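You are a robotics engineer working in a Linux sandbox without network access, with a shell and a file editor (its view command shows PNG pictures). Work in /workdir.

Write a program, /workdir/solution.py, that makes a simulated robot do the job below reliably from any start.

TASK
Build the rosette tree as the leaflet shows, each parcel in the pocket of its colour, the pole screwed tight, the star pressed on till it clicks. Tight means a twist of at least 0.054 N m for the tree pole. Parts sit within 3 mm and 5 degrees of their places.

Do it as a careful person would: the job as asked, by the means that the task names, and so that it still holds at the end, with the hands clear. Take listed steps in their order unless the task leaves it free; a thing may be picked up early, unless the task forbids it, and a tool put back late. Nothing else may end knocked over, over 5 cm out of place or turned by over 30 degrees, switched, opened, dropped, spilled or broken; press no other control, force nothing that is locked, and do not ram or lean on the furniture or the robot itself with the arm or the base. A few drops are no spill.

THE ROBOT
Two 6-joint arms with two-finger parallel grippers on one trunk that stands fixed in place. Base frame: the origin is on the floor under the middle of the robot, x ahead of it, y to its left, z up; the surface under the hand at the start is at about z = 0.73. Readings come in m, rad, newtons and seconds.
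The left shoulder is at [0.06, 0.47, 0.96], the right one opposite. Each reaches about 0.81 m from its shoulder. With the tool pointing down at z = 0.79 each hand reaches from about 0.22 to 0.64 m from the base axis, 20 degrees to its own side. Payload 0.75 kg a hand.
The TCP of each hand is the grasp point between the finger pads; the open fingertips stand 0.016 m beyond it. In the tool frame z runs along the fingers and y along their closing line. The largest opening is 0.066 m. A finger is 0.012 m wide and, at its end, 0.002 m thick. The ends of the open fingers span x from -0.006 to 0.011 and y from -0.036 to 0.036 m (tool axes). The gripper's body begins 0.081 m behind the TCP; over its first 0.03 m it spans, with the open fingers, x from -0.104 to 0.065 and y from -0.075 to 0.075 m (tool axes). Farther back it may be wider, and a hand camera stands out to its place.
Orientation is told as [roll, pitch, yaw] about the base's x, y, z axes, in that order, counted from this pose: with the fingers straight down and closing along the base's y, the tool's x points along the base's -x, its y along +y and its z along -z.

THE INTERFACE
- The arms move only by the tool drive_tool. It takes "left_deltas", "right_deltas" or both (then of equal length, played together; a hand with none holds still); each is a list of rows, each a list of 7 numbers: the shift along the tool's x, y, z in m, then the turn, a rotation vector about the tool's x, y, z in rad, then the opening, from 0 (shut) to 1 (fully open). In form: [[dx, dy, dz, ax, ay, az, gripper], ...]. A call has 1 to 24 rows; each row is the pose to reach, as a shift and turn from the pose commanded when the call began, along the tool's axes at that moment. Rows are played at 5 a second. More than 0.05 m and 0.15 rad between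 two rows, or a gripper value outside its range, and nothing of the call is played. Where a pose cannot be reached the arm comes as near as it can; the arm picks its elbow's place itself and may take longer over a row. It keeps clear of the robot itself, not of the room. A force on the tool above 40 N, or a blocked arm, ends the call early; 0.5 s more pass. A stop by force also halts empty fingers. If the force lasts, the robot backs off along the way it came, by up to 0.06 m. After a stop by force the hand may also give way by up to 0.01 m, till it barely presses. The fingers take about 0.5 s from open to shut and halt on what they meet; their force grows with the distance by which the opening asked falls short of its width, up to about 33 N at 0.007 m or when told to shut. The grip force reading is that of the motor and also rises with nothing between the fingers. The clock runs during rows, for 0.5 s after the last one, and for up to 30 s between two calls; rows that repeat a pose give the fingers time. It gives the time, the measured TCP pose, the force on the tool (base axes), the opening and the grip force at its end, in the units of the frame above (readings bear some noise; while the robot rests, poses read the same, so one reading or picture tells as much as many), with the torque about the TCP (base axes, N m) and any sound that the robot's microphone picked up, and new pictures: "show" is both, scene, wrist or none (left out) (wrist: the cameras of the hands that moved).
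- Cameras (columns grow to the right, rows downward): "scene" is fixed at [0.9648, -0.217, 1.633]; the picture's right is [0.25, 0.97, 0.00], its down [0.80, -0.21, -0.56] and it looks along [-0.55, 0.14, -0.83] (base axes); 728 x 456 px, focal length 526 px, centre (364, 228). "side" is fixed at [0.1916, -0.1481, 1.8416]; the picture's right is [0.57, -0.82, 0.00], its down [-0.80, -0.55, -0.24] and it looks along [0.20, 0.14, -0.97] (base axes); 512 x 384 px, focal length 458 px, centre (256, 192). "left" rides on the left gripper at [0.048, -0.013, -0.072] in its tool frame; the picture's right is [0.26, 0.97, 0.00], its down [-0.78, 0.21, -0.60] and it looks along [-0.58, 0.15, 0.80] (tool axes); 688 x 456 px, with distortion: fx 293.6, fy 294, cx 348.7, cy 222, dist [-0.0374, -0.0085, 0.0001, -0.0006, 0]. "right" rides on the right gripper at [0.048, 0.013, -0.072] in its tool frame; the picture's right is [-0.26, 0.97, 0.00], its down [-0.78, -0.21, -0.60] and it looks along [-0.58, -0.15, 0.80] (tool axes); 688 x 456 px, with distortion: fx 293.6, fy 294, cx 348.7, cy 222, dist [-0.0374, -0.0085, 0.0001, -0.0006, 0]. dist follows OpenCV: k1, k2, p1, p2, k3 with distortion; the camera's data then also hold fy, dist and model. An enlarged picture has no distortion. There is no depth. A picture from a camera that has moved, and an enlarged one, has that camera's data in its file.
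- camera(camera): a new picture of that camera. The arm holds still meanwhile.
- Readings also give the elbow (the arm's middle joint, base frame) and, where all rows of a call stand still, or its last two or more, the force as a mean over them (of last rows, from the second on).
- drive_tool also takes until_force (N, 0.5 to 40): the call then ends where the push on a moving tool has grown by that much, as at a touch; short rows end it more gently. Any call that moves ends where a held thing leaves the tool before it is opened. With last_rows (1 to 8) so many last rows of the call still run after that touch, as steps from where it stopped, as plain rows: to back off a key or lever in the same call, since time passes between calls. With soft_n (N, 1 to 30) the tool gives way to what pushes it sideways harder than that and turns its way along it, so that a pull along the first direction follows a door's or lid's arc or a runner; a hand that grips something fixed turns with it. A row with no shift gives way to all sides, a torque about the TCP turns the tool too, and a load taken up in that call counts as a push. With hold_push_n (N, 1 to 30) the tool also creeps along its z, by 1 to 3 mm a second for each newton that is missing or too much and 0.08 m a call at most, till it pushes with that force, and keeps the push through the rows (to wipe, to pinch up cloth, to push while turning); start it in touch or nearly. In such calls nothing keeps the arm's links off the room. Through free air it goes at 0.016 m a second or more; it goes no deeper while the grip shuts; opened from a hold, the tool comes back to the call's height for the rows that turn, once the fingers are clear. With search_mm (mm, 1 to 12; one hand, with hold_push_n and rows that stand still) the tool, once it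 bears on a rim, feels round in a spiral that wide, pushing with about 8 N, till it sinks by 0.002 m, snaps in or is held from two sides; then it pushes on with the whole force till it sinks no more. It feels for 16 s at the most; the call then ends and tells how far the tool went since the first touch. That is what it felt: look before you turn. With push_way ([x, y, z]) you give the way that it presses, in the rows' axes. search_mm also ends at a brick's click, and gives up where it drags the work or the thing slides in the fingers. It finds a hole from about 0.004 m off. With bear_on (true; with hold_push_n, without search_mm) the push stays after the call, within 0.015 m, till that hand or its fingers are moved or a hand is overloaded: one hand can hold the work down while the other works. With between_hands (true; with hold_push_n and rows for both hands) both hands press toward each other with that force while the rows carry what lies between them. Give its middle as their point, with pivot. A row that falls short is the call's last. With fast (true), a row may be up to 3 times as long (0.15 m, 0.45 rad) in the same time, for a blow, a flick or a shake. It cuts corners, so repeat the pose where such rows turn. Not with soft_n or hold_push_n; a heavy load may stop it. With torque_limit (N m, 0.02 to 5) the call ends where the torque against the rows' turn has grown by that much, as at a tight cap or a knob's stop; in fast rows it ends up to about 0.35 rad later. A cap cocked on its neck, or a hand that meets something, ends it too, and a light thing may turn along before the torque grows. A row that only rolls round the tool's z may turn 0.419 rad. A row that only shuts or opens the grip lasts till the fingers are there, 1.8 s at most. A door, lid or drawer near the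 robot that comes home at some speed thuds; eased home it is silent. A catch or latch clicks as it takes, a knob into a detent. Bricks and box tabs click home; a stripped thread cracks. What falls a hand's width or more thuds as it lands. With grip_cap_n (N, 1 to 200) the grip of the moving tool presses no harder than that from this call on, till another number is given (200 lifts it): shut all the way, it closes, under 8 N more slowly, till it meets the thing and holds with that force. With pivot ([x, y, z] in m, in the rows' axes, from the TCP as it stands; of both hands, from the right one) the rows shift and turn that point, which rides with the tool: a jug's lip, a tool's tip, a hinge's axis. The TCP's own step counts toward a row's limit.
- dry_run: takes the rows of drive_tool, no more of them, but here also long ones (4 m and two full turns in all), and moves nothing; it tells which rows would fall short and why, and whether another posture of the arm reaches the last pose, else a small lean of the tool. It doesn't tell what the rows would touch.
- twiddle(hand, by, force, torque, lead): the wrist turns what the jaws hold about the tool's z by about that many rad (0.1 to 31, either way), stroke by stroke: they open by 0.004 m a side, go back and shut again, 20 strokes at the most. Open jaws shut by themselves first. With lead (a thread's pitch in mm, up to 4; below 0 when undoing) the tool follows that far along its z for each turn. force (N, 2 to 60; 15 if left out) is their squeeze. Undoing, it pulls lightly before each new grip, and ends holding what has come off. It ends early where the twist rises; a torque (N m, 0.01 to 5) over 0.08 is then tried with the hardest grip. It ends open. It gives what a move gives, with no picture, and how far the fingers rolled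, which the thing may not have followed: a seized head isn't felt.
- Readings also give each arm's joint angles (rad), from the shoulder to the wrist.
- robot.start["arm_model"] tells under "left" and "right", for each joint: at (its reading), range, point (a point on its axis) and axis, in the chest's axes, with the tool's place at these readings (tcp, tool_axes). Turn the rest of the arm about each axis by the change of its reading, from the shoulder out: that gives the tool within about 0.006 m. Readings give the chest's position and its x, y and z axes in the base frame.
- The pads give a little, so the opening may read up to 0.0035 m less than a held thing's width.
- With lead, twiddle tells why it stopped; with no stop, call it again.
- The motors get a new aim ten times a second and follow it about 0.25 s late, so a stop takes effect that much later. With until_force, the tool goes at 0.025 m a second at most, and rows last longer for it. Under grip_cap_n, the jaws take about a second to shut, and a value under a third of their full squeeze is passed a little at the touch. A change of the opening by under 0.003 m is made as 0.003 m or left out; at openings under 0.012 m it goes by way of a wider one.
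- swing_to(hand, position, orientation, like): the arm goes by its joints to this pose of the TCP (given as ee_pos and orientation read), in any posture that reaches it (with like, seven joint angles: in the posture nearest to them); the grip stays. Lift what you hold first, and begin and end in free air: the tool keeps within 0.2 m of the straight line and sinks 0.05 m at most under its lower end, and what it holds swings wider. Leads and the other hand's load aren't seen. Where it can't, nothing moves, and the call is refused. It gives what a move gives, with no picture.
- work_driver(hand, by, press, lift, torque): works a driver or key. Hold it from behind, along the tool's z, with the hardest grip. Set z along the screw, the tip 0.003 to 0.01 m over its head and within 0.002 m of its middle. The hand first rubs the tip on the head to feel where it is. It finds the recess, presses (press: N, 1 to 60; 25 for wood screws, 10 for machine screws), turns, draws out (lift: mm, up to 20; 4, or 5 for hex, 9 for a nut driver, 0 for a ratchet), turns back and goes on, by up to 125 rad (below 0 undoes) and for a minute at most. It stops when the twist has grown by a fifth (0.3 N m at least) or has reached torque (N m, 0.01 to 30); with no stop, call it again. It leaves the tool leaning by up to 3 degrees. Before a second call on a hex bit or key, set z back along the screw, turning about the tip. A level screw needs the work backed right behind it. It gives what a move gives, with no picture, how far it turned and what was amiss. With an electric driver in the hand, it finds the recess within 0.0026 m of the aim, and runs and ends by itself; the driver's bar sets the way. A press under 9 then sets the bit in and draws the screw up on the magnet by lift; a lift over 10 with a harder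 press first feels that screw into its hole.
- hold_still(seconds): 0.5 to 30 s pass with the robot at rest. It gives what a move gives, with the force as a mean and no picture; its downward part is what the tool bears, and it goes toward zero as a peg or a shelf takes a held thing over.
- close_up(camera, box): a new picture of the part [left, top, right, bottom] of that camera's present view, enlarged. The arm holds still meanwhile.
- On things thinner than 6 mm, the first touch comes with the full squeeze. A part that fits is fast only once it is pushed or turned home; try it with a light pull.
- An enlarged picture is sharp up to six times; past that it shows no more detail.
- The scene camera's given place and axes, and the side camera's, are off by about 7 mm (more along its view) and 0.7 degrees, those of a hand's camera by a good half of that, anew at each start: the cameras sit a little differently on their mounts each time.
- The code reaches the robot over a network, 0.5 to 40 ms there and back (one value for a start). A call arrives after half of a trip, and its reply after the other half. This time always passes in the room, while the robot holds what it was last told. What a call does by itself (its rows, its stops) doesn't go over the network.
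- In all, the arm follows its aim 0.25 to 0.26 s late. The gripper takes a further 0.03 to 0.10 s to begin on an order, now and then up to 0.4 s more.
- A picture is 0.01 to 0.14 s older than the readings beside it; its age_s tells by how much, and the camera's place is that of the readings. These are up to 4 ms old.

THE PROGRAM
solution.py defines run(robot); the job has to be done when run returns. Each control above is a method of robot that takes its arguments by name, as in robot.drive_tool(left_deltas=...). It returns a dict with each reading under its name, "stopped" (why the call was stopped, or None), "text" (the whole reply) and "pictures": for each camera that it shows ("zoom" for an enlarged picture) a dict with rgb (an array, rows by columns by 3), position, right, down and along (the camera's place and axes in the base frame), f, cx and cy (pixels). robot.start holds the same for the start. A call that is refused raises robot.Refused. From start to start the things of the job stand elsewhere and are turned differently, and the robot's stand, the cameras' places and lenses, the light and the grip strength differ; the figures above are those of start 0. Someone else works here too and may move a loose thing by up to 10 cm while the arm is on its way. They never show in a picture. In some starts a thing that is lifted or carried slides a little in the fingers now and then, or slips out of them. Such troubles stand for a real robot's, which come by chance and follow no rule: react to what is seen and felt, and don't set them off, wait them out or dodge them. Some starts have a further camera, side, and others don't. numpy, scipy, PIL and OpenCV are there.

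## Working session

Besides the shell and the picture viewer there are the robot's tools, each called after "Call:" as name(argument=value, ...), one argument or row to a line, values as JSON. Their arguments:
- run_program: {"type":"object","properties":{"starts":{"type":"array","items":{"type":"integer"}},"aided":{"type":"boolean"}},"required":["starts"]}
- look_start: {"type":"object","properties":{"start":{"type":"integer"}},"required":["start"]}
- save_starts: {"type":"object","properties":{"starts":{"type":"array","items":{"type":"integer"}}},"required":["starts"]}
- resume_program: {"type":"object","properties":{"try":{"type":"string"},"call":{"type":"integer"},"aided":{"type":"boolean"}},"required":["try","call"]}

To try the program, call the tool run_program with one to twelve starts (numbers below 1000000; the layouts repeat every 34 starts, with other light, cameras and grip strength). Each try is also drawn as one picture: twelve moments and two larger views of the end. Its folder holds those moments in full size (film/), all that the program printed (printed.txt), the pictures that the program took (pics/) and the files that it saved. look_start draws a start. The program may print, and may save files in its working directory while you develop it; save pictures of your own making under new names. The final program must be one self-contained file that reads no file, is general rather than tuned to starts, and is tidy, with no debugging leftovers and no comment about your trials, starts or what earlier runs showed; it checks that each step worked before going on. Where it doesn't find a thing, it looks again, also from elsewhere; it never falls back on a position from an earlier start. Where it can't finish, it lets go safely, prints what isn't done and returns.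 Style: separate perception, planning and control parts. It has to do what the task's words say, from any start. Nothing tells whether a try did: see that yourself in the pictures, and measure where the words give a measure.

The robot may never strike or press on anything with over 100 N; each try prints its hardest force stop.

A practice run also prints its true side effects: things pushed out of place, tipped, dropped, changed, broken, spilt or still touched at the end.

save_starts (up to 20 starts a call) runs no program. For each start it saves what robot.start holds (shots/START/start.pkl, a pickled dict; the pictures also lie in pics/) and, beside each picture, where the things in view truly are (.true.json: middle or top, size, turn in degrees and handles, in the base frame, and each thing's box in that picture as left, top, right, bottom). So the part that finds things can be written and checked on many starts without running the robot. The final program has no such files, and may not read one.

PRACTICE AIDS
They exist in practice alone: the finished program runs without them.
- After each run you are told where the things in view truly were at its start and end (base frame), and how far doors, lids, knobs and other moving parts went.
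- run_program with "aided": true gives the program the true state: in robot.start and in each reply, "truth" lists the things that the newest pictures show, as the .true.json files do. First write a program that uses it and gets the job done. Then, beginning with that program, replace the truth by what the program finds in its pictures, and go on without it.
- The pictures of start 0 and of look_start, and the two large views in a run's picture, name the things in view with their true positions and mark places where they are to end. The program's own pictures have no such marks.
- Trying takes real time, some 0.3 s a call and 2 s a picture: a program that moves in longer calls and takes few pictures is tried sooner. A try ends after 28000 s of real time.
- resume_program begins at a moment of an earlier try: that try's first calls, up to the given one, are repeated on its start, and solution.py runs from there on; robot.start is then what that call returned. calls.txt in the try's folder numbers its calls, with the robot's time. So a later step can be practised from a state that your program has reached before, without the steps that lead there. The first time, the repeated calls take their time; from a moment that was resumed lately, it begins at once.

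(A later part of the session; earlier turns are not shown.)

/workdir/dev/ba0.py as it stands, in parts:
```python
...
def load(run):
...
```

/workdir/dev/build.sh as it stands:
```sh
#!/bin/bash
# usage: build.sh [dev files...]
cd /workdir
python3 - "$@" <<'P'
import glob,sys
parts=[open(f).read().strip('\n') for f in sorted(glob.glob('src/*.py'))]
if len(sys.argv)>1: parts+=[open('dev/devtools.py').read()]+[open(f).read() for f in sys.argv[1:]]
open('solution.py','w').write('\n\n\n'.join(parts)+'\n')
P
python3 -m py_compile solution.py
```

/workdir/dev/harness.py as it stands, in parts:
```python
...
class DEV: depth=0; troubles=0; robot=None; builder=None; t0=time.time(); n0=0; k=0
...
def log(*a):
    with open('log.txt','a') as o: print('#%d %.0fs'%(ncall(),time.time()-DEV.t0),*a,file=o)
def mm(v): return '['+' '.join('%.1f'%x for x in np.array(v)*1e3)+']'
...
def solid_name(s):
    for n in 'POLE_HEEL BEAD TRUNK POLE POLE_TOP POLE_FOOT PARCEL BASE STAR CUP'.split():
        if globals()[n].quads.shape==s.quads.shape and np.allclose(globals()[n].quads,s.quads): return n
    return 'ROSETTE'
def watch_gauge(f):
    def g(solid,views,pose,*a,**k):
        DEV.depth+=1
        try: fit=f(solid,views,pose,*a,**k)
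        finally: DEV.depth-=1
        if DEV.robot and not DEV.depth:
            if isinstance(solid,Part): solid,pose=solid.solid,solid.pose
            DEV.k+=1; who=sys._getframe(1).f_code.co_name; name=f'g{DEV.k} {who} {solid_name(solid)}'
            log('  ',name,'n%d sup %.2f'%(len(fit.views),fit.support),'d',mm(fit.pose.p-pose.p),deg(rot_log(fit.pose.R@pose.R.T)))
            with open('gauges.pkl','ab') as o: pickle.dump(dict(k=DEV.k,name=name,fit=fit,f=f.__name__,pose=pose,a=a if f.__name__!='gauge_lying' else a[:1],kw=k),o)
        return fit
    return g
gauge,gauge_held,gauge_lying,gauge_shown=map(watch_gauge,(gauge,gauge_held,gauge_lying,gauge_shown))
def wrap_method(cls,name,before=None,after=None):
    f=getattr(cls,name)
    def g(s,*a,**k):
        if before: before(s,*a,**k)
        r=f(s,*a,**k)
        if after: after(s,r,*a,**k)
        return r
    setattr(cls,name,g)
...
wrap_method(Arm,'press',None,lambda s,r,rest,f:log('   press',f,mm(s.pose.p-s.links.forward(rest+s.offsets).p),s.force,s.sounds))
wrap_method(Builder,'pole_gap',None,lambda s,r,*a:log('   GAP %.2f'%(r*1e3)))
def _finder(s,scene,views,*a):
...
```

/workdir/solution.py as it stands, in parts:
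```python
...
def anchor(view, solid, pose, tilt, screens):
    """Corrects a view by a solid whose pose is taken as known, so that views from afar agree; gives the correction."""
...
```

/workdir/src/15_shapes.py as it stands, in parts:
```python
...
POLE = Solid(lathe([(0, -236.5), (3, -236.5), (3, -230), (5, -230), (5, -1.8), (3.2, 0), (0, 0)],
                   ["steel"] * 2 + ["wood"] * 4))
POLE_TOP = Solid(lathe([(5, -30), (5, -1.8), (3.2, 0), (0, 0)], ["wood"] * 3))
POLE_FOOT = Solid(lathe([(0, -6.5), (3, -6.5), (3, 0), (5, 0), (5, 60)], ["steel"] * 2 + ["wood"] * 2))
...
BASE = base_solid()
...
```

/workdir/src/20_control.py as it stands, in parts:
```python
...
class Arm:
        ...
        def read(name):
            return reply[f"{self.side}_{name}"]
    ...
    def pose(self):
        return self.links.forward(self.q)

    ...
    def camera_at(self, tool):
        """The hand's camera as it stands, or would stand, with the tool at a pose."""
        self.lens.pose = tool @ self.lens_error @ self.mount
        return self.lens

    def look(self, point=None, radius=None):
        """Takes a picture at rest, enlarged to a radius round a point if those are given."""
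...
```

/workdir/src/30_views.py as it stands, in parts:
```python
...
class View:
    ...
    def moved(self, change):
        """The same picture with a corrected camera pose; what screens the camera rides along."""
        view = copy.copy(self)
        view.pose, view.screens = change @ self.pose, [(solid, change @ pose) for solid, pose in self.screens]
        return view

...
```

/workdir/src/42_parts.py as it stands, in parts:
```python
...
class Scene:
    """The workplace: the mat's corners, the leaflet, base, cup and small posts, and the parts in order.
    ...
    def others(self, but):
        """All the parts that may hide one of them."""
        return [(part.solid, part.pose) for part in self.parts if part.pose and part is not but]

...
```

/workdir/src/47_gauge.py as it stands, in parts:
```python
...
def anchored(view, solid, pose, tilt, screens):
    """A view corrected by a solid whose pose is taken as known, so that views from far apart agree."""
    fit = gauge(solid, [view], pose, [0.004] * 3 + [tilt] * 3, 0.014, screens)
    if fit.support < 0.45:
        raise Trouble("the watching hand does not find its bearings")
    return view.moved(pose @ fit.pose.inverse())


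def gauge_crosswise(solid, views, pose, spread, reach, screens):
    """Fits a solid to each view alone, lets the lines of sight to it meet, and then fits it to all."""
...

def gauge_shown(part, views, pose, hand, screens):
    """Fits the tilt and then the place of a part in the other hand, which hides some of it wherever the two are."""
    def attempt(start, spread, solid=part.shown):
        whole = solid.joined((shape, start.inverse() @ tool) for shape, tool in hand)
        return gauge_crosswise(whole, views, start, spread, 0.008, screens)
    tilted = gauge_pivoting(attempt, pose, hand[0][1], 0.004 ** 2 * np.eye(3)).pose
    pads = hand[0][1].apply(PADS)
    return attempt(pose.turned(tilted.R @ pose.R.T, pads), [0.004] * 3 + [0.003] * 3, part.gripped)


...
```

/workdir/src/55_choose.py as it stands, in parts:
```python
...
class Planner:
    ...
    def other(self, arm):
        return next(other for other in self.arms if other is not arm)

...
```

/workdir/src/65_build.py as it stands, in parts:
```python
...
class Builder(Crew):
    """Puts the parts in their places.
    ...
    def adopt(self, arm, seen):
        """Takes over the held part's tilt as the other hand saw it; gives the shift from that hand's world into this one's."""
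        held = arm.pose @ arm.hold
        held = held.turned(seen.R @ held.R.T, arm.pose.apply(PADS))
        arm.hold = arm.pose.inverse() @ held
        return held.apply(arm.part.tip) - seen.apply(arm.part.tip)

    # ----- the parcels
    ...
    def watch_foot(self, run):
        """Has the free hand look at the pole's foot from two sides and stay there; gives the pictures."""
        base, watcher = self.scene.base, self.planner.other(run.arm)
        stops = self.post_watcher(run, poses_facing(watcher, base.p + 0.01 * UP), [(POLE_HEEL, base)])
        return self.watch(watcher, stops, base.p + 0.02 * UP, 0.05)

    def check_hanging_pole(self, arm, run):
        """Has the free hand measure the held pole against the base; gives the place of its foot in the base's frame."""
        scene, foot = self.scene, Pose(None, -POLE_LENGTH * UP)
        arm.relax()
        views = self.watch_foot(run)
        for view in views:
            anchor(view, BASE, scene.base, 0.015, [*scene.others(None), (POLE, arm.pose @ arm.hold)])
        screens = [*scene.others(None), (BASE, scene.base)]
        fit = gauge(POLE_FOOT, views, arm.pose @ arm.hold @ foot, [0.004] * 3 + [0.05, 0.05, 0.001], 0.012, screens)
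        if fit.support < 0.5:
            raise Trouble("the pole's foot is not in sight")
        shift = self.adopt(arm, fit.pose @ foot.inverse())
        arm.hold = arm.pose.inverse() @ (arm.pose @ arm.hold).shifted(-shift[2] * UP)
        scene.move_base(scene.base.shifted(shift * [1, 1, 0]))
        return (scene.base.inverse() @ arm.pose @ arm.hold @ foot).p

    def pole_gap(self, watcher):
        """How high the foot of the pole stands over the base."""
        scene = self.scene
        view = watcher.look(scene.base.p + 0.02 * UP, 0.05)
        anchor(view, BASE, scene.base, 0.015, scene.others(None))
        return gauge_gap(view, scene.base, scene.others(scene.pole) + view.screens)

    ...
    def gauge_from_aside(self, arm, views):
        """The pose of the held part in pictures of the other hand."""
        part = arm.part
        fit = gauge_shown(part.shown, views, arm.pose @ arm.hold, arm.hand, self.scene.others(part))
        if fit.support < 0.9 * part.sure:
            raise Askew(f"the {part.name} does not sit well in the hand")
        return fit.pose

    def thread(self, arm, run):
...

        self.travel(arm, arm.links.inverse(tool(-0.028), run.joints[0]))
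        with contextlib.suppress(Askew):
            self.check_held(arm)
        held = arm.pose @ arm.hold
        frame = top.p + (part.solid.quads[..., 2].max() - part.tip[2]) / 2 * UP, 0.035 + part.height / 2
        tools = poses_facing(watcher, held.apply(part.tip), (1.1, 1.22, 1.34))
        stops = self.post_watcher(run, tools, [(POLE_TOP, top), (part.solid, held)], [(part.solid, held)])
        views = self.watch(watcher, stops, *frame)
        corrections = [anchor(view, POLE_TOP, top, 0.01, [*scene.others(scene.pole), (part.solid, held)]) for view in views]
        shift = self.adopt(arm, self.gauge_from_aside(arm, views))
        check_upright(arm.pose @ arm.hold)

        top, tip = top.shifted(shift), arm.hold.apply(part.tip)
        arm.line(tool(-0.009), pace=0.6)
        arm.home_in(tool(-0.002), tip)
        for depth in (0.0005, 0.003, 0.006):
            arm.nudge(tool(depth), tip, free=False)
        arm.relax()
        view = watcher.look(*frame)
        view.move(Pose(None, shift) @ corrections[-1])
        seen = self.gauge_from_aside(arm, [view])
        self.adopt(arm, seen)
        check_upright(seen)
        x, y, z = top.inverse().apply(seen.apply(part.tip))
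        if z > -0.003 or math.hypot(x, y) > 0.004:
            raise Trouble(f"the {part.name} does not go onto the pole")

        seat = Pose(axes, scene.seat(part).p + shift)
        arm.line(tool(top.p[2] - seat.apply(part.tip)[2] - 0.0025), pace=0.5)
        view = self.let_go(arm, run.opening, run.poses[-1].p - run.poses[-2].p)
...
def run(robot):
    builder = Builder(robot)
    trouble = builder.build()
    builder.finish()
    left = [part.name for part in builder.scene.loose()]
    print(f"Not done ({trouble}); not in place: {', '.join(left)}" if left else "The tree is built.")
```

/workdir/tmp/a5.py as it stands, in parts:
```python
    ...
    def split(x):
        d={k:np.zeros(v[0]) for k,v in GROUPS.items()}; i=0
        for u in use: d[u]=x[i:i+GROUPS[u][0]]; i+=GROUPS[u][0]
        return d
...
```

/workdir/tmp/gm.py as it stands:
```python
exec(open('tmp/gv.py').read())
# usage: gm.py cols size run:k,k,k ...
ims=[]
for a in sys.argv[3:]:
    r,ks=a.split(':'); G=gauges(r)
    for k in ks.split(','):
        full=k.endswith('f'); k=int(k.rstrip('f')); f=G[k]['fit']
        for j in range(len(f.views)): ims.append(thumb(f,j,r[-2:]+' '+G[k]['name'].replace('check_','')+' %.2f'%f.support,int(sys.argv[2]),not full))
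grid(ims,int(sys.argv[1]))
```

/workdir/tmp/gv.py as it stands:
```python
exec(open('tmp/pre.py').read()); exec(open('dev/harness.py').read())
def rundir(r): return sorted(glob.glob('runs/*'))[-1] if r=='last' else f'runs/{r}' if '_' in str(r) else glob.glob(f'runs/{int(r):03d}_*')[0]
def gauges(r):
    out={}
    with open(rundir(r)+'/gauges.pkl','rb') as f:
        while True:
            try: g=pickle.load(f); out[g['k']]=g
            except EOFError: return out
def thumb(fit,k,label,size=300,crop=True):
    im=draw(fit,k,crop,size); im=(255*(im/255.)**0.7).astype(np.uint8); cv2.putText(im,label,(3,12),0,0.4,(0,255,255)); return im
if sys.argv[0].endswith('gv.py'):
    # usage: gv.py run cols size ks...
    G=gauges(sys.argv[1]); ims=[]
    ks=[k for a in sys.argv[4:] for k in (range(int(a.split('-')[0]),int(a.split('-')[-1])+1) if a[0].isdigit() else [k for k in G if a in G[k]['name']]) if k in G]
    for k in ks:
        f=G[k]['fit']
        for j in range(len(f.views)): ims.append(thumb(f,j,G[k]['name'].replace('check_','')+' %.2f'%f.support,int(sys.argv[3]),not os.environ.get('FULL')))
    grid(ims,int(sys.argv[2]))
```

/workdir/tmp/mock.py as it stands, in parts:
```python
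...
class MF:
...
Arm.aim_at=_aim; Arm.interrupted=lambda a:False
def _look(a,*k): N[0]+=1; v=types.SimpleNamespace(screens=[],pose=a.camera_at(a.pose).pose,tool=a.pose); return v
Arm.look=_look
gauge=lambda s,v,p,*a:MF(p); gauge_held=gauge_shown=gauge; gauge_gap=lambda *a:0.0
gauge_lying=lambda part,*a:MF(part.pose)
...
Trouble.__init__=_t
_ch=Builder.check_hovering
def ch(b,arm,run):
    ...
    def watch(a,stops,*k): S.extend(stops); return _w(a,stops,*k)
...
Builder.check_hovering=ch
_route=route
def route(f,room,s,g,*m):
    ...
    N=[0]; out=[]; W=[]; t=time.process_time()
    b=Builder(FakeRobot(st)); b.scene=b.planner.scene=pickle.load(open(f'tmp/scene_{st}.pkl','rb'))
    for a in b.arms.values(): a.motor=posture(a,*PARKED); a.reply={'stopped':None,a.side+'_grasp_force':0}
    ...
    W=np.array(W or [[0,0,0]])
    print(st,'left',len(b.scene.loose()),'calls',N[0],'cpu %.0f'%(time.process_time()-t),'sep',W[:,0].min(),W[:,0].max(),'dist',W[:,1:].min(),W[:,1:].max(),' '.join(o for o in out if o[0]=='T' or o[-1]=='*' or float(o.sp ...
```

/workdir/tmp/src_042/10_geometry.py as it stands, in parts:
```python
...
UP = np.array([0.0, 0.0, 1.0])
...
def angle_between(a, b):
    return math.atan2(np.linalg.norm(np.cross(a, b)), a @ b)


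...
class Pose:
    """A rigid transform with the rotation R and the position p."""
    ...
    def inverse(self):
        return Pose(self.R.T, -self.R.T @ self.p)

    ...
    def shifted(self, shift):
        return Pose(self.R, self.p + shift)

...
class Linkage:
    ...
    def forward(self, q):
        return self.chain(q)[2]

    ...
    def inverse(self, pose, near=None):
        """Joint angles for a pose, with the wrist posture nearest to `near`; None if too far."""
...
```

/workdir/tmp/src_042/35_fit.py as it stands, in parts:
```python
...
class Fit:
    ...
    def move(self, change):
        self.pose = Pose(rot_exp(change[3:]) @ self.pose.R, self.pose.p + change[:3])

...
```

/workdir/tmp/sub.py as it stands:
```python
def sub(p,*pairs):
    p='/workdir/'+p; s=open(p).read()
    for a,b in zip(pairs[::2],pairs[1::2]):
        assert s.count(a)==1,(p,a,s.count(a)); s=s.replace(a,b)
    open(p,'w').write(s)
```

View /workdir/tmp/a.png

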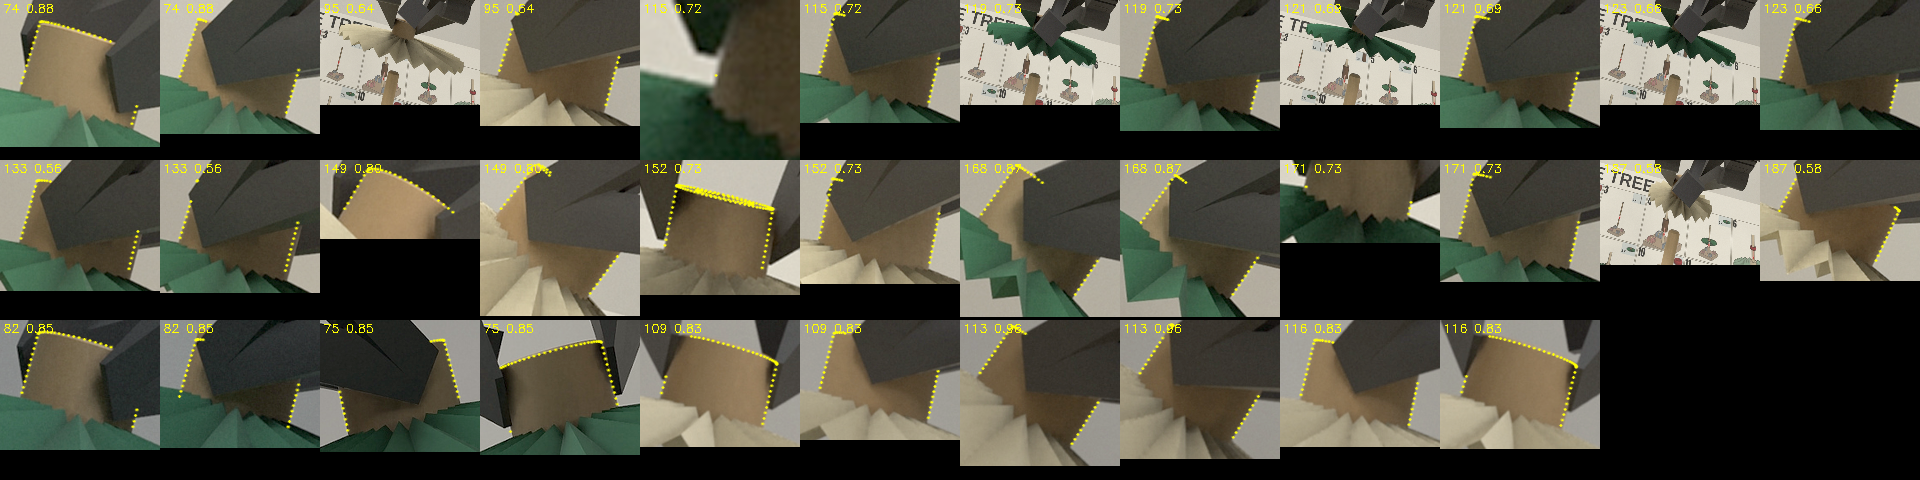

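```bash
cd /workdir && cat > tmp/e.py <<'EOF'
exec(open('tmp/sub.py').read())
sub('src/65_build.py','''        views = self.watch_foot(run)
        for view in views:
            anchor(view, BASE, scene.base, 0.015, [*scene.others(None), (POLE, arm.pose @ arm.hold)])
        screens = [*scene.others(None), (BASE, scene.base)]
        fit = gauge(POLE_FOOT, views, arm.pose @ arm.hold @ foot, [0.004] * 3 + [0.05, 0.05, 0.001], 0.012, screens)
''','''        held = arm.pose @ arm.hold
        views = [anchored(view, BASE, scene.base, 0.015, [*scene.others(None), (POLE, held)]) for view in self.watch_foot(run)]
        screens = [*scene.others(None), (BASE, scene.base)]
        fit = gauge_crosswise(POLE_FOOT, views, held @ foot, [0.004] * 3 + [0.05, 0.05, 0.001], 0.012, screens)
''','''        view = watcher.look(scene.base.p + 0.02 * UP, 0.05)
        anchor(view, BASE, scene.base, 0.015, scene.others(None))
''','''        view = anchored(watcher.look(scene.base.p + 0.02 * UP, 0.05), BASE, scene.base, 0.015, scene.others(None))
''','gauge_shown(part.shown, views','gauge_shown(part, views','''        views = self.watch(watcher, stops, *frame)
        corrections = [anchor(view, POLE_TOP, top, 0.01, [*scene.others(scene.pole), (part.solid, held)]) for view in views]
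''','''        views = [anchored(view, POLE_TOP, top, 0.01, [*scene.others(scene.pole), (part.solid, held)])
                 for view in self.watch(watcher, stops, *frame)]
''','''        view = watcher.look(*frame)
        view.move(Pose(None, shift) @ corrections[-1])
        seen = self.gauge_from_aside(arm, [view])
''','''        view = watcher.look(*frame)
        seen = self.gauge_from_aside(arm, [view.moved(views[-1].pose.shifted(shift) @ view.pose.inverse())])
''')
sub('dev/harness.py','''            if isinstance(solid,Part): solid,pose=solid.solid,solid.pose
            DEV.k+=1; who=sys._getframe(1).f_code.co_name; name=f'g{DEV.k} {who} {solid_name(solid)}'
''','''            if f.__name__=='gauge_lying': pose=solid.pose
            DEV.k+=1; who=sys._getframe(1).f_code.co_name; name=f'g{DEV.k} {who} {solid.name.replace(" ","_") if isinstance(solid,Part) else solid_name(solid)}'
''','''gauge,gauge_held,gauge_lying,gauge_shown=map(watch_gauge,(gauge,gauge_held,gauge_lying,gauge_shown))''',
'''gauge,gauge_held,gauge_lying,gauge_shown,gauge_crosswise=map(watch_gauge,(gauge,gauge_held,gauge_lying,gauge_shown,gauge_crosswise))''',
'''wrap_method(Builder,'pole_gap',''','''wrap_method(Builder,'adopt',None,lambda s,r,*a:log('   adopt shift',mm(r)))
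wrap_method(Builder,'check_hanging_pole',None,lambda s,r,*a:log('   FOOT',mm(r)))
wrap_method(Builder,'pole_gap',''')
s=open('tmp/mock.py').read()
a=s.index('_ch=Builder.check_hovering'); b=s.index('_route=route')
s=s[:a]+'''_pw=Builder.post_watcher
def pw(b,run,tools,targets,*k):
    S=_pw(b,run,tools,targets,*k); w=b.planner.other(run.arm); p=targets[0][1].p
    c=[w.camera_at(w.links.forward(q)).pose.p-p for q in S]
    (W if targets[0][0] is POLE_TOP else WF).append([round(np.degrees(angle_between(c[0]*[1,1,0],c[1]*[1,1,0])))]+[round(np.linalg.norm(x)*100) for x in c])
    return S
Builder.post_watcher=pw
def fresh(old):
    s=Scene()
    for k in 'mat leaflet base cup posts'.split(): setattr(s,k,getattr(old,k))
    left=list(old.parts)
    for p in s.parts:
        o=next(o for o in left if o.name==p.name); left.remove(o); p.pose,p.spread=o.pose,o.spread
    return s
'''+s[b:]
s=s.replace("gauge=lambda s,v,p,*a:MF(p); gauge_held=gauge_shown=gauge;","anchored=lambda v,*a:v\ngauge=lambda s,v,p,*a:MF(p); gauge_held=gauge_shown=gauge_crosswise=gauge;")
s=s.replace("tool=a.pose); return v","tool=a.pose); v.moved=lambda c:v; return v")
s=s.replace("b.scene=b.planner.scene=pickle.load(open(f'tmp/scene_{st}.pkl','rb'))","b.scene=b.planner.scene=fresh(pickle.load(open(f'tmp/scene_{st}.pkl','rb'))); WF=[]")
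s=s.replace("W[:,1:].max(),' '","W[:,1:].max(),'foot',WF[:1],' '")
open('tmp/mock.py','w').write(s)
EOF
python3 tmp/e.py; nproc; free -g | head -2; (for i in 2 6; do OMP_NUM_THREADS=1 timeout 550 python3 tmp/mock.py $i & done; wait)
```

```text
2
               total        used        free      shared  buff/cache   available
Mem:               3           0           3           0           0           3
6 left 0 calls 889 cpu 57 sep 43 73 dist 20 41 foot [[57, 40, 33]] redb:R7* Tm0.009 giar:L4* litr:L4*
2 left 0 calls 881 cpu 67 sep 42 86 dist 15 33 foot [[84, 40, 20]] blup:R10*
```

```bash
cd /workdir && dev/build.sh dev/harness.py && python3 -m pyflakes solution.py 2>&1 | head; cp -r src tmp/src_043
```

```text
python3.13: No module named pyflakes
```

Call:
run_program(
  starts=[1,4,5,6,7,9],
)

```text
start 1: the program ran to its end; ended at 570 s after 508 calls; force stops 0; side effects: tr pole is still touched; tr pole does not stay where it was left; tr parcel does not stay where it was left; tr parcel does not stay where it was left; tr parcel does not stay where it was left; tr parcel does not stay where it was left; picture: runs/043_start1/film.png
truly, at the start (base frame, m): red toy parcel middle [0.565, -0.138, 0.751], turned 140.0 degrees; blue toy parcel middle [0.38, -0.04, 0.751], turned 21.0 degrees; red toy parcel middle [0.561, -0.069, 0.751], turned -109.0 degrees; blue toy parcel middle [0.269, -0.233, 0.751], turned -56.0 degrees; tree trunk middle [0.576, 0.016, 0.764], turned 20.0 degrees; giant green rosette middle [0.525, 0.226, 0.751], turned -2.0 degrees; red spacer bead middle [0.263, 0.142, 0.744], turned 93.0 degrees; huge cream rosette middle [0.497, -0.458, 0.751], turned -18.0 degrees; red spacer bead middle [0.381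, 0.114, 0.744], turned -124.0 degrees; large green rosette middle [0.442, -0.267, 0.75], turned -90.0 degrees; red spacer bead middle [0.354, 0.158, 0.744], turned -21.0 degrees; medium cream rosette middle [0.442, 0.04, 0.75], turned -90.0 degrees; red spacer bead middle [0.283, -0.119, 0.744], turned -120.0 degrees; small green rosette middle [0.277, -0.437, 0.75], turned -110.0 degrees; red spacer bead middle [0.331, -0.037, 0.744], turned -118.0 degrees; little cream rosette middle [0.387, 0.317, 0.74], turned -56.0 degrees
truly, at the end (base frame, m): red toy parcel middle [0.511, -0.089, 0.799], turned -110.0 degrees; blue toy parcel middle [0.444, -0.064, 0.799], turned 70.0 degrees; red toy parcel middle [0.42, -0.131, 0.798], turned 70.0 degrees; blue toy parcel middle [0.487, -0.156, 0.798], turned -110.0 degrees; tree trunk middle [0.576, 0.016, 0.764], turned 20.0 degrees; giant green rosette middle [0.525, 0.226, 0.751], turned -2.0 degrees; red spacer bead middle [0.263, 0.142, 0.744], turned 93.0 degrees; huge cream rosette middle [0.497, -0.459, 0.75], turned -18.0 degrees; red spacer bead middle [0.381, 0.114, 0.744], turned -124.0 degrees; large green rosette middle [0.442, -0.267, 0.75], turned -90.0 degrees; red spacer bead middle [0.354, 0.158, 0.744], turned -21.0 degrees; medium cream rosette middle [0.442, 0.04, 0.75], turned -90.0 degrees; red spacer bead middle [0.283, -0.119, 0.744], turned -120.0 degrees; small green rosette middle [0.276, -0.438, 0.75], turned -111.0 degrees; red spacer bead middle [0.331, -0.037, 0.744], turned -118.0 degrees; little cream rosette middle [0.387, 0.317, 0.74], turned -56.0 degrees
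#273 T: the wooden pole does not sit well in the hand
#301 T: the pole's stud does not go into the base
#307 T: the wooden pole does not sit well in the hand
#318 T: the watching hand does not find its bearings
#335 T: the watching hand does not find its bearings
#352 T: the watching hand does not find its bearings
#369 T: the watching hand does not find its bearings
#386 T: the watching hand does not find its bearings
#403 T: the watching hand does not find its bearings
#420 T: the watching hand does not find its bearings
#437 T: the watching hand does not find its bearings
#454 T: the watching hand does not find its bearings
#459 T: the wooden pole does not sit well in the hand
#508 T: the watching hand does not find its bearings
ABORT
calls 508 real 1107s

start 4: the program ran to its end; ended at 2128 s after 1696 calls; force stops 2, the hardest at 41 N; side effects: none; picture: runs/043_start4/film.png
truly, at the start (base frame, m): red toy parcel middle [0.278, -0.178, 0.751], turned -133.0 degrees; blue toy parcel middle [0.282, -0.124, 0.751], turned 13.0 degrees; red toy parcel middle [0.378, -0.165, 0.751], turned -109.0 degrees; blue toy parcel middle [0.321, -0.228, 0.751], turned 67.0 degrees; tree trunk middle [0.63, 0.119, 0.764], turned 156.0 degrees; giant green rosette middle [0.532, 0.102, 0.751], turned -90.0 degrees; red spacer bead middle [0.298, 0.171, 0.744], turned -7.0 degrees; huge cream rosette middle [0.564, -0.487, 0.751], turned -60.0 degrees; red spacer bead middle [0.366, 0.246, 0.735], turned 133.0 degrees; large green rosette middle [0.442, -0.317, 0.75], turned -90.0 degrees; red spacer bead middle [0.35, 0.047, 0.744], turned 17.0 degrees; medium cream rosette middle [0.442, -0.01, 0.75], turned -90.0 degrees; red spacer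 bead middle [0.325, -0.112, 0.744], turned 172.0 degrees; small green rosette middle [0.299, -0.425, 0.75], turned -74.0 degrees; red spacer bead middle [0.367, -0.037, 0.744], turned 31.0 degrees; little cream rosette middle [0.373, 0.136, 0.749], turned 147.0 degrees
truly, at the end (base frame, m): red toy parcel middle [0.508, -0.195, 0.765], turned 90.0 degrees; blue toy parcel middle [0.437, -0.195, 0.765], turned -90.0 degrees; red toy parcel middle [0.437, -0.124, 0.765], turned -90.0 degrees; blue toy parcel middle [0.508, -0.124, 0.765], turned 90.0 degrees; tree trunk middle [0.472, -0.16, 0.786], turned 83.0 degrees; giant green rosette middle [0.472, -0.159, 0.814], turned 110.0 degrees; red spacer bead middle [0.472, -0.16, 0.905], turned -33.0 degrees; huge cream rosette middle [0.472, -0.159, 0.839], turned -7.0 degrees; red spacer bead middle [0.472, -0.16, 0.955], turned 10.0 degrees; large green rosette middle [0.473, -0.16, 0.864], turned -112.0 degrees; red spacer bead middle [0.472, -0.16, 0.88], turned 12.0 degrees; medium cream rosette middle [0.472, -0.159, 0.889], turned -113.0 degrees; red spacer bead middle [0.472, -0.16, 0.831], turned 112.0 degrees; small green rosette middle [0.472, -0.159, 0.914], turned -87.0 degrees; red spacer bead middle [0.472, -0.159, 0.93], turned 64.0 degrees; little cream rosette middle [0.472, -0.159, 0.94], turned 118.0 degrees
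#535 T: the brown trunk does not go onto the pole
#1065 T: the right arm did not get there: stopped in row 11 (right hand): the force on the tool passed its limit at 40 
#1071 T: the small green rosette does not sit well in the hand
#1080 T: the small green rosette has tipped in the hand
#1110 T: the small green rosette does not go onto the pole
#1125 T: the small green rosette does not sit well in the hand
#1138 T: the small green rosette does not sit well in the hand
#1151 T: the small green rosette is not where it was seen
#1291 T: the right arm did not get there: stopped in row 8 (right hand): the force on the tool passed its limit at 41 N
#1292 T: the small green rosette is not in the hand
#1400 T: the little cream rosette has tipped in the hand
#1514 T: the red bead does not go onto the pole
The tree is built.
calls 1670 real 3217s

start 5: the program ran to its end; ended at 2325 s after 1962 calls; force stops 0; side effects: none; picture: runs/043_start5/film.png
truly, at the start (base frame, m): red toy parcel middle [0.36, -0.136, 0.751], turned 157.0 degrees; blue toy parcel middle [0.276, 0.049, 0.751], turned -32.0 degrees; red toy parcel middle [0.569, -0.052, 0.751], turned -116.0 degrees; blue toy parcel middle [0.545, -0.234, 0.751], turned 135.0 degrees; tree trunk middle [0.567, 0.004, 0.764], turned -104.0 degrees; giant green rosette middle [0.532, 0.202, 0.751], turned -90.0 degrees; red spacer bead middle [0.443, 0.367, 0.735], turned 123.0 degrees; huge cream rosette middle [0.571, -0.416, 0.749], turned -99.0 degrees; red spacer bead middle [0.367, 0.095, 0.744], turned 81.0 degrees; large green rosette middle [0.442, -0.217, 0.75], turned -90.0 degrees; red spacer bead middle [0.251, 0.173, 0.744], turned -5.0 degrees; medium cream rosette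 middle [0.442, 0.09, 0.75], turned -90.0 degrees; red spacer bead middle [0.256, -0.035, 0.744], turned -129.0 degrees; small green rosette middle [0.395, -0.4, 0.75], turned 68.0 degrees; red spacer bead middle [0.302, -0.008, 0.744], turned -50.0 degrees; little cream rosette middle [0.328, 0.219, 0.749], turned 49.0 degrees
truly, at the end (base frame, m): red toy parcel middle [0.506, -0.097, 0.765], turned 179.0 degrees; blue toy parcel middle [0.508, -0.025, 0.765], turned 179.0 degrees; red toy parcel middle [0.436, -0.024, 0.765], turned -91.0 degrees; blue toy parcel middle [0.436, -0.096, 0.765], turned 89.0 degrees; tree trunk middle [0.472, -0.061, 0.786], turned -98.0 degrees; giant green rosette middle [0.471, -0.06, 0.814], turned -117.0 degrees; red spacer bead middle [0.472, -0.061, 0.831], turned 85.0 degrees; huge cream rosette middle [0.471, -0.06, 0.839], turned -97.0 degrees; red spacer bead middle [0.472, -0.06, 0.905], turned 69.0 degrees; large green rosette middle [0.471, -0.06, 0.864], turned -97.0 degrees; red spacer bead middle [0.472, -0.06, 0.955], turned 82.0 degrees; medium cream rosette middle [0.471, -0.06, 0.889], turned -41.0 degrees; red spacer bead middle [0.472, -0.06, 0.93], turned -85.0 degrees; small green rosette middle [0.472, -0.06, 0.914], turned 68.0 degrees; red spacer bead middle [0.472, -0.06, 0.88], turned 8.0 degrees; little cream rosette middle [0.472, -0.06, 0.94], turned 78.0 degrees
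#200 T: the red parcel does not go into its pocket
#327 T: the red parcel does not go into its pocket
#344 T: the red parcel does not go into its pocket
#388 T: the wooden pole does not sit well in the hand
#1102 T: the small green rosette has tipped in the hand
#1188 T: the red bead does not go onto the pole
#1323 T: the red bead does not go onto the pole
#1457 T: the gold star does not go onto the pole
#1491 T: the star is not on the pole
#1589 T: there is no way to bring the gold star
#1687 T: there is no way to bring the gold star
#1766 T: there is no way to bring the gold star
#1844 T: there is no way to bring the gold star
#1942 T: there is no way to bring the gold star
ABORT
calls 1942 real 3427s

start 6: the program ran to its end; ended at 1093 s after 810 calls; force stops 2, the hardest at 40 N; side effects: tr rosette is still touched; picture: runs/043_start6/film.png
truly, at the start (base frame, m): red toy parcel middle [0.413, -0.203, 0.751], turned -59.0 degrees; blue toy parcel middle [0.379, -0.14, 0.751], turned 172.0 degrees; red toy parcel middle [0.325, -0.133, 0.751], turned 25.0 degrees; blue toy parcel middle [0.345, -0.203, 0.751], turned -112.0 degrees; tree trunk middle [0.62, -0.057, 0.764], turned -116.0 degrees; giant green rosette middle [0.611, 0.173, 0.751], turned -107.0 degrees; red spacer bead middle [0.443, 0.131, 0.744], turned 127.0 degrees; huge cream rosette middle [0.504, -0.478, 0.751], turned 0.0 degrees; red spacer bead middle [0.384, 0.17, 0.744], turned 82.0 degrees; large green rosette middle [0.498, -0.331, 0.75], turned 127.0 degrees; red spacer bead middle [0.316, 0.179, 0.744], turned 52.0 degrees; medium cream rosette middle [0.492, -0.01, 0.75], turned -90.0 degrees; red spacer bead middle [0.392, -0.056, 0.744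], turned -126.0 degrees; small green rosette middle [0.391, -0.501, 0.75], turned -91.0 degrees; red spacer bead middle [0.616, -0.112, 0.744], turned 28.0 degrees; little cream rosette middle [0.459, 0.214, 0.745], turned -73.0 degrees
truly, at the end (base frame, m): red toy parcel middle [0.487, -0.124, 0.765], turned 179.0 degrees; blue toy parcel middle [0.559, -0.124, 0.765], turned 179.0 degrees; red toy parcel middle [0.558, -0.196, 0.765], turned -91.0 degrees; blue toy parcel middle [0.486, -0.195, 0.765], turned -91.0 degrees; tree trunk middle [0.521, -0.16, 0.786], turned -68.0 degrees; giant green rosette middle [0.521, -0.16, 1.031], turned 171.0 degrees; red spacer bead middle [0.443, 0.131, 0.744], turned 127.0 degrees; huge cream rosette middle [0.504, -0.478, 0.751], turned 0.0 degrees; red spacer bead middle [0.384, 0.17, 0.744], turned 82.0 degrees; large green rosette middle [0.498, -0.331, 0.75], turned 127.0 degrees; red spacer bead middle [0.316, 0.179, 0.744], turned 52.0 degrees; medium cream rosette middle [0.492, -0.01, 0.75], turned -90.0 degrees; red spacer bead middle [0.392, -0.056, 0.744], turned -126.0 degrees; small green rosette middle [0.391, -0.501, 0.75], turned -92.0 degrees; red spacer bead middle [0.348, 0.075, 0.744], turned 71.0 degrees; little cream rosette middle [0.459, 0.215, 0.745], turned -73.0 degrees
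#632 T: the right arm did not get there: stopped in row 7 (right hand): the force on the tool passed its limit at 40 N
#638 T: the giant green rosette does not sit well in the hand
#648 T: the giant green rosette does not sit well in the hand
#662 T: the giant green rosette does not sit well in the hand
#667 T: the giant green rosette does not sit well in the hand
#676 T: the giant green rosette does not sit well in the hand
#690 T: the giant green rosette does not sit well in the hand
#697 T: the giant green rosette does not sit well in the hand
#743 T: the giant green rosette does not sit well in the hand
#773 T: the right arm did not get there: stopped in row 9 (right hand): the force on the tool passed its limit at 40 N
#779 T: the giant green rosette does not sit well in the hand
#789 T: the giant green rosette does not sit well in the hand
#794 T: the giant green rosette does not sit well in the hand
#804 T: the giant green rosette has tipped in the hand
ABORT
calls 804 real 1909s

start 7: the program ran to its end; ended at 1742 s after 1375 calls; force stops 0; side effects: none; picture: runs/043_start7/film.png
truly, at the start (base frame, m): red toy parcel middle [0.366, -0.262, 0.751], turned -96.0 degrees; blue toy parcel middle [0.3, -0.115, 0.751], turned 164.0 degrees; red toy parcel middle [0.422, -0.169, 0.751], turned -17.0 degrees; blue toy parcel middle [0.573, -0.392, 0.751], turned 177.0 degrees; tree trunk middle [0.617, -0.148, 0.764], turned 73.0 degrees; giant green rosette middle [0.605, 0.131, 0.751], turned -115.0 degrees; red spacer bead middle [0.429, 0.144, 0.74], turned 167.0 degrees; huge cream rosette middle [0.609, -0.564, 0.75], turned 175.0 degrees; red spacer bead middle [0.358, 0.132, 0.744], turned -113.0 degrees; large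 green rosette middle [0.492, -0.367, 0.75], turned -90.0 degrees; red spacer bead middle [0.378, 0.053, 0.744], turned -9.0 degrees; medium cream rosette middle [0.492, -0.06, 0.75], turned -90.0 degrees; red spacer bead middle [0.361, -0.219, 0.744], turned -117.0 degrees; small green rosette middle [0.424, -0.566, 0.748], turned -87.0 degrees; red spacer bead middle [0.39, -0.098, 0.744], turned -127.0 degrees; little cream rosette middle [0.447, 0.08, 0.749], turned -90.0 degrees
truly, at the end (base frame, m): red toy parcel middle [0.487, -0.173, 0.765], turned 179.0 degrees; blue toy parcel middle [0.486, -0.244, 0.765], turned 179.0 degrees; red toy parcel middle [0.557, -0.246, 0.765], turned -1.0 degrees; blue toy parcel middle [0.558, -0.175, 0.765], turned 179.0 degrees; tree trunk middle [0.523, -0.21, 0.786], turned -22.0 degrees; giant green rosette middle [0.523, -0.21, 0.814], turned 157.0 degrees; red spacer bead middle [0.522, -0.209, 0.955], turned 157.0 degrees; huge cream rosette middle [0.522, -0.209, 0.839], turned 170.0 degrees; large green rosette middle [0.522, -0.21, 0.864], turned -108.0 degrees; red spacer bead middle [0.523, -0.21, 0.93], turned -95.0 degrees; medium cream rosette middle [0.522, -0.209, 0.889], turned -68.0 degrees; red spacer bead middle [0.522, -0.21, 0.905], turned -129.0 degrees; small green rosette middle [0.522, -0.21, 0.914], turned -68.0 degrees; red spacer bead middle [0.522, -0.21, 0.831], turned -157.0 degrees; little cream rosette middle [0.522, -0.21, 0.94], turned -157.0 degrees; red spacer bead middle [0.522, -0.21, 0.88], turned -159.0 degrees
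#582 T: the giant green rosette has tipped in the hand
#585 T: the giant green rosette cannot be brought on as it is held
#1172 T: the red bead has shifted
#1307 T: the watching hand does not find its bearings
The tree is built.
calls 1357 real 2847s

start 9: the program ran to its end; ended at 1766 s after 1325 calls; force stops 0; side effects: none; picture: runs/043_start9/film.png
truly, at the start (base frame, m): red toy parcel middle [0.363, -0.123, 0.751], turned -87.0 degrees; blue toy parcel middle [0.29, 0.048, 0.751], turned 27.0 degrees; red toy parcel middle [0.355, 0.052, 0.751], turned -77.0 degrees; blue toy parcel middle [0.361, -0.247, 0.751], turned 113.0 degrees; tree trunk middle [0.525, 0.049, 0.764], turned 171.0 degrees; giant green rosette middle [0.56, 0.269, 0.751], turned -113.0 degrees; red spacer bead middle [0.309, 0.263, 0.744], turned 103.0 degrees; huge cream rosette middle [0.518, -0.436, 0.748], turned -173.0 degrees; red spacer bead middle [0.432, 0.357, 0.735], turned -63.0 degrees; large green rosette middle [0.442, -0.217, 0.75], turned -90.0 degrees; red spacer bead middle [0.256, 0.132, 0.744], turned 53.0 degrees; medium cream rosette middle [0.378, 0.153, 0.75], turned 150.0 degrees; red spacer bead middle [0.362, -0.005, 0.744], turned -90.0 degrees; small green rosette middle [0.383, -0.42, 0.747], turned 13.0 degrees; red spacer bead middle [0.362, -0.06, 0.744], turned -90.0 degrees; little cream rosette middle [0.402, 0.261, 0.749], turned -91.0 degrees
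truly, at the end (base frame, m): red toy parcel middle [0.437, -0.023, 0.765], turned -90.0 degrees; blue toy parcel middle [0.508, -0.024, 0.765], turned -90.0 degrees; red toy parcel middle [0.508, -0.095, 0.765], turned 180.0 degrees; blue toy parcel middle [0.437, -0.095, 0.765], turned 90.0 degrees; tree trunk middle [0.473, -0.06, 0.786], turned -176.0 degrees; giant green rosette middle [0.473, -0.06, 0.814], turned -142.0 degrees; huge cream rosette middle [0.472, -0.06, 0.839], turned -127.0 degrees; red spacer bead middle [0.472, -0.059, 0.831], turned -122.0 degrees; large green rosette middle [0.472, -0.06, 0.864], turned -65.0 degrees; red spacer bead middle [0.472, -0.06, 0.88], turned 82.0 degrees; medium cream rosette middle [0.473, -0.06, 0.889], turned 172.0 degrees; red spacer bead middle [0.472, -0.059, 0.905], turned -97.0 degrees; small green rosette middle [0.472, -0.06, 0.914], turned 94.0 degrees; red spacer bead middle [0.472, -0.059, 0.955], turned -98.0 degrees; little cream rosette middle [0.472, -0.06, 0.94], turned -98.0 degrees; red spacer bead middle [0.473, -0.06, 0.93], turned -126.0 degrees
#967 T: the watching hand does not find its bearings
#1250 T: the watching hand does not find its bearings
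The tree is built.
calls 1308 real 2894s
```

View /workdir/runs/043_start9/film.png

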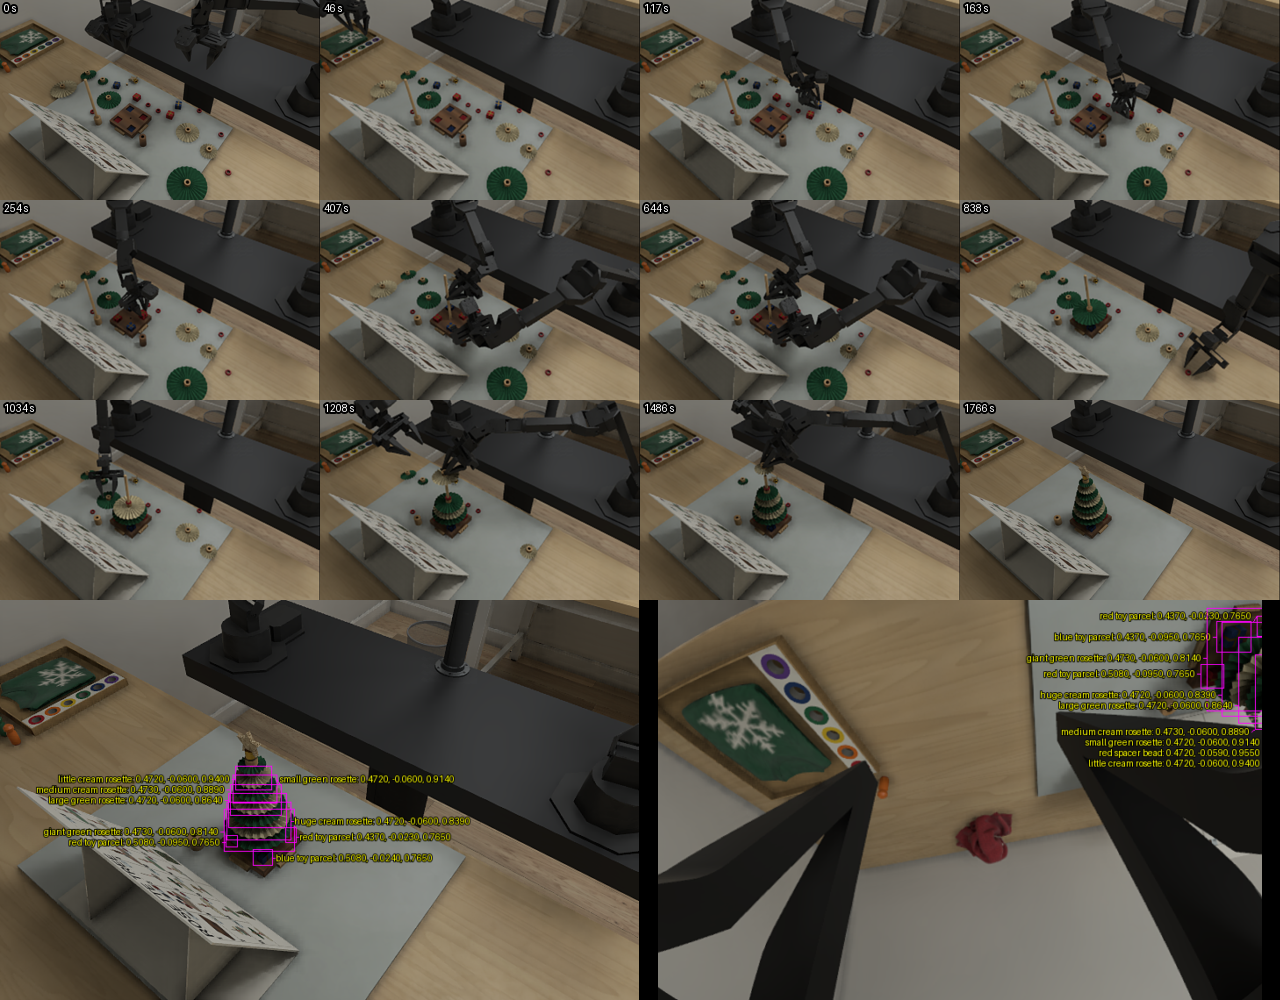

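```bash
cd /workdir && cat tmp/lg.sh; tmp/lg.sh 043_start1 255 345
```

```text
#!/bin/bash
# usage: lg.sh run_startS from to [n=include nudges]
awk -v a=$2 -v b=$3 '{n=substr($1,2)+0} /^#/ && n>=a && n<=b' /workdir/runs/$1/log.txt | { [ -n "$4" ] && cat || grep -v nudge; } | sed -E 's/^(#[0-9]+) [0-9]+s +/\1 /; s/check_//; s/ +/ /g' | cut -c1-120
#257 g29 lying wooden_pole n1 sup 0.98 d [1.6 1.3 2.0] [0.5 -0.3 6.8]
#262 g30 lying wooden_pole n2 sup 0.94 d [0.1 0.1 0.2] [-0.1 0.2 11.6]
#268 grip 0.0078 19.1
#269 DELIVER wooden pole 10
#273 g31 held wooden_pole n1 sup 0.39 d [1.4 -1.1 -0.9] [0.0 0.0 -0.0]
#273 TROUBLE the wooden pole does not sit well in the hand
#283 g32 anchored BASE n1 sup 0.94 d [1.2 0.1 0.3] [-0.2 -0.0 -0.0]
#283 g33 anchored BASE n1 sup 0.94 d [1.3 -1.8 0.6] [-0.1 0.3 -0.3]
#283 g34 hanging_pole POLE_FOOT n2 sup 0.86 d [1.1 -1.6 1.0] [0.6 -0.8 0.0]
#283 adopt shift [0.6 2.9 -1.1]
#283 FOOT [0.4 -0.2 16.4]
#301 g35 anchored BASE n1 sup 0.50 d [0.6 -2.3 -0.7] [-0.5 -0.3 -0.5]
#301 g36 anchored BASE n1 sup 0.96 d [0.1 -5.3 0.6] [0.1 0.2 -0.1]
#301 g37 hanging_pole POLE_FOOT n2 sup 0.91 d [0.1 -3.4 -1.6] [0.1 -0.1 -0.0]
#301 adopt shift [0.1 3.7 1.5]
#301 FOOT [0.0 -2.0 2.4]
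#301 TROUBLE the pole's stud does not go into the base
#301 RECOVER
#302 DELIVER wooden pole 9
#307 g38 held wooden_pole n1 sup 0.47 d [1.5 -1.2 -1.2] [0.0 0.0 -0.0]
#307 TROUBLE the wooden pole does not sit well in the hand
#318 g39 anchored BASE n1 sup 0.26 d [12.9 -4.8 0.6] [-0.1 -0.5 0.3]
#318 TROUBLE the watching hand does not find its bearings
#318 RECOVER
#319 DELIVER wooden pole 8
#324 g40 held wooden_pole n1 sup 0.47 d [1.5 -1.2 -0.4] [0.0 0.0 -0.0]
#335 g41 anchored BASE n1 sup 0.37 d [12.2 -8.8 -1.0] [0.9 0.4 1.4]
#335 TROUBLE the watching hand does not find its bearings
#335 RECOVER
#336 DELIVER wooden pole 7
#341 g42 held wooden_pole n1 sup 0.51 d [0.2 -0.2 -0.1] [0.0 0.0 -0.0]
```

```bash
cd /workdir && grep -h FOOT.\\[ runs/043_start*/log.txt | sed -E 's/ +/ /g' | tr '\n' ';'; echo; for s in 4 5 6 7 9; do grep -h GAP runs/043_start$s/log.txt | awk '{printf "%s ",$4}'; echo; done; python3 tmp/gm.py 4 480 043_start1:32f,33f,35f,36f,37,31f,39f
```

```text
#283 478s FOOT [0.4 -0.2 16.4];#301 529s FOOT [0.0 -2.0 2.4];#281 452s FOOT [1.1 -2.1 20.1];#299 506s FOOT [-0.2 -0.0 3.0];#400 707s FOOT [-0.0 -0.8 20.5];#416 753s FOOT [-0.1 -0.1 3.0];#311 552s FOOT [0.6 -1.2 14.5];#328 608s FOOT [-0.0 0.0 3.1];#280 475s FOOT [-1.6 -1.2 14.2];#298 522s FOOT [-0.0 0.1 2.9];#280 463s FOOT [0.6 -2.5 24.3];#299 516s FOOT [-0.1 -0.0 3.0];
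2.70 2.30 2.30 2.10 1.50 1.70 1.40 1.00 1.00 0.60 0.30 -0.20 -0.20 -0.20 -0.20 -0.20 -0.20 
2.80 2.40 2.30 2.10 1.70 1.60 2.60 1.20 0.90 1.50 0.40 -0.20 -0.20 -0.20 -0.20 -0.20 -0.20 
2.60 2.70 2.40 2.30 2.00 1.70 1.60 1.30 1.10 0.90 0.70 0.10 -0.20 -0.20 -0.20 -0.20 
2.60 2.70 2.40 1.90 2.00 1.80 1.50 1.30 1.10 0.80 0.50 0.30 0.20 0.20 0.20 0.20 0.00 
2.70 2.40 2.50 2.20 1.90 1.70 1.20 1.20 0.90 0.70 0.30 -0.20 -0.20 -0.20 -0.20 -0.20 -0.20 
```

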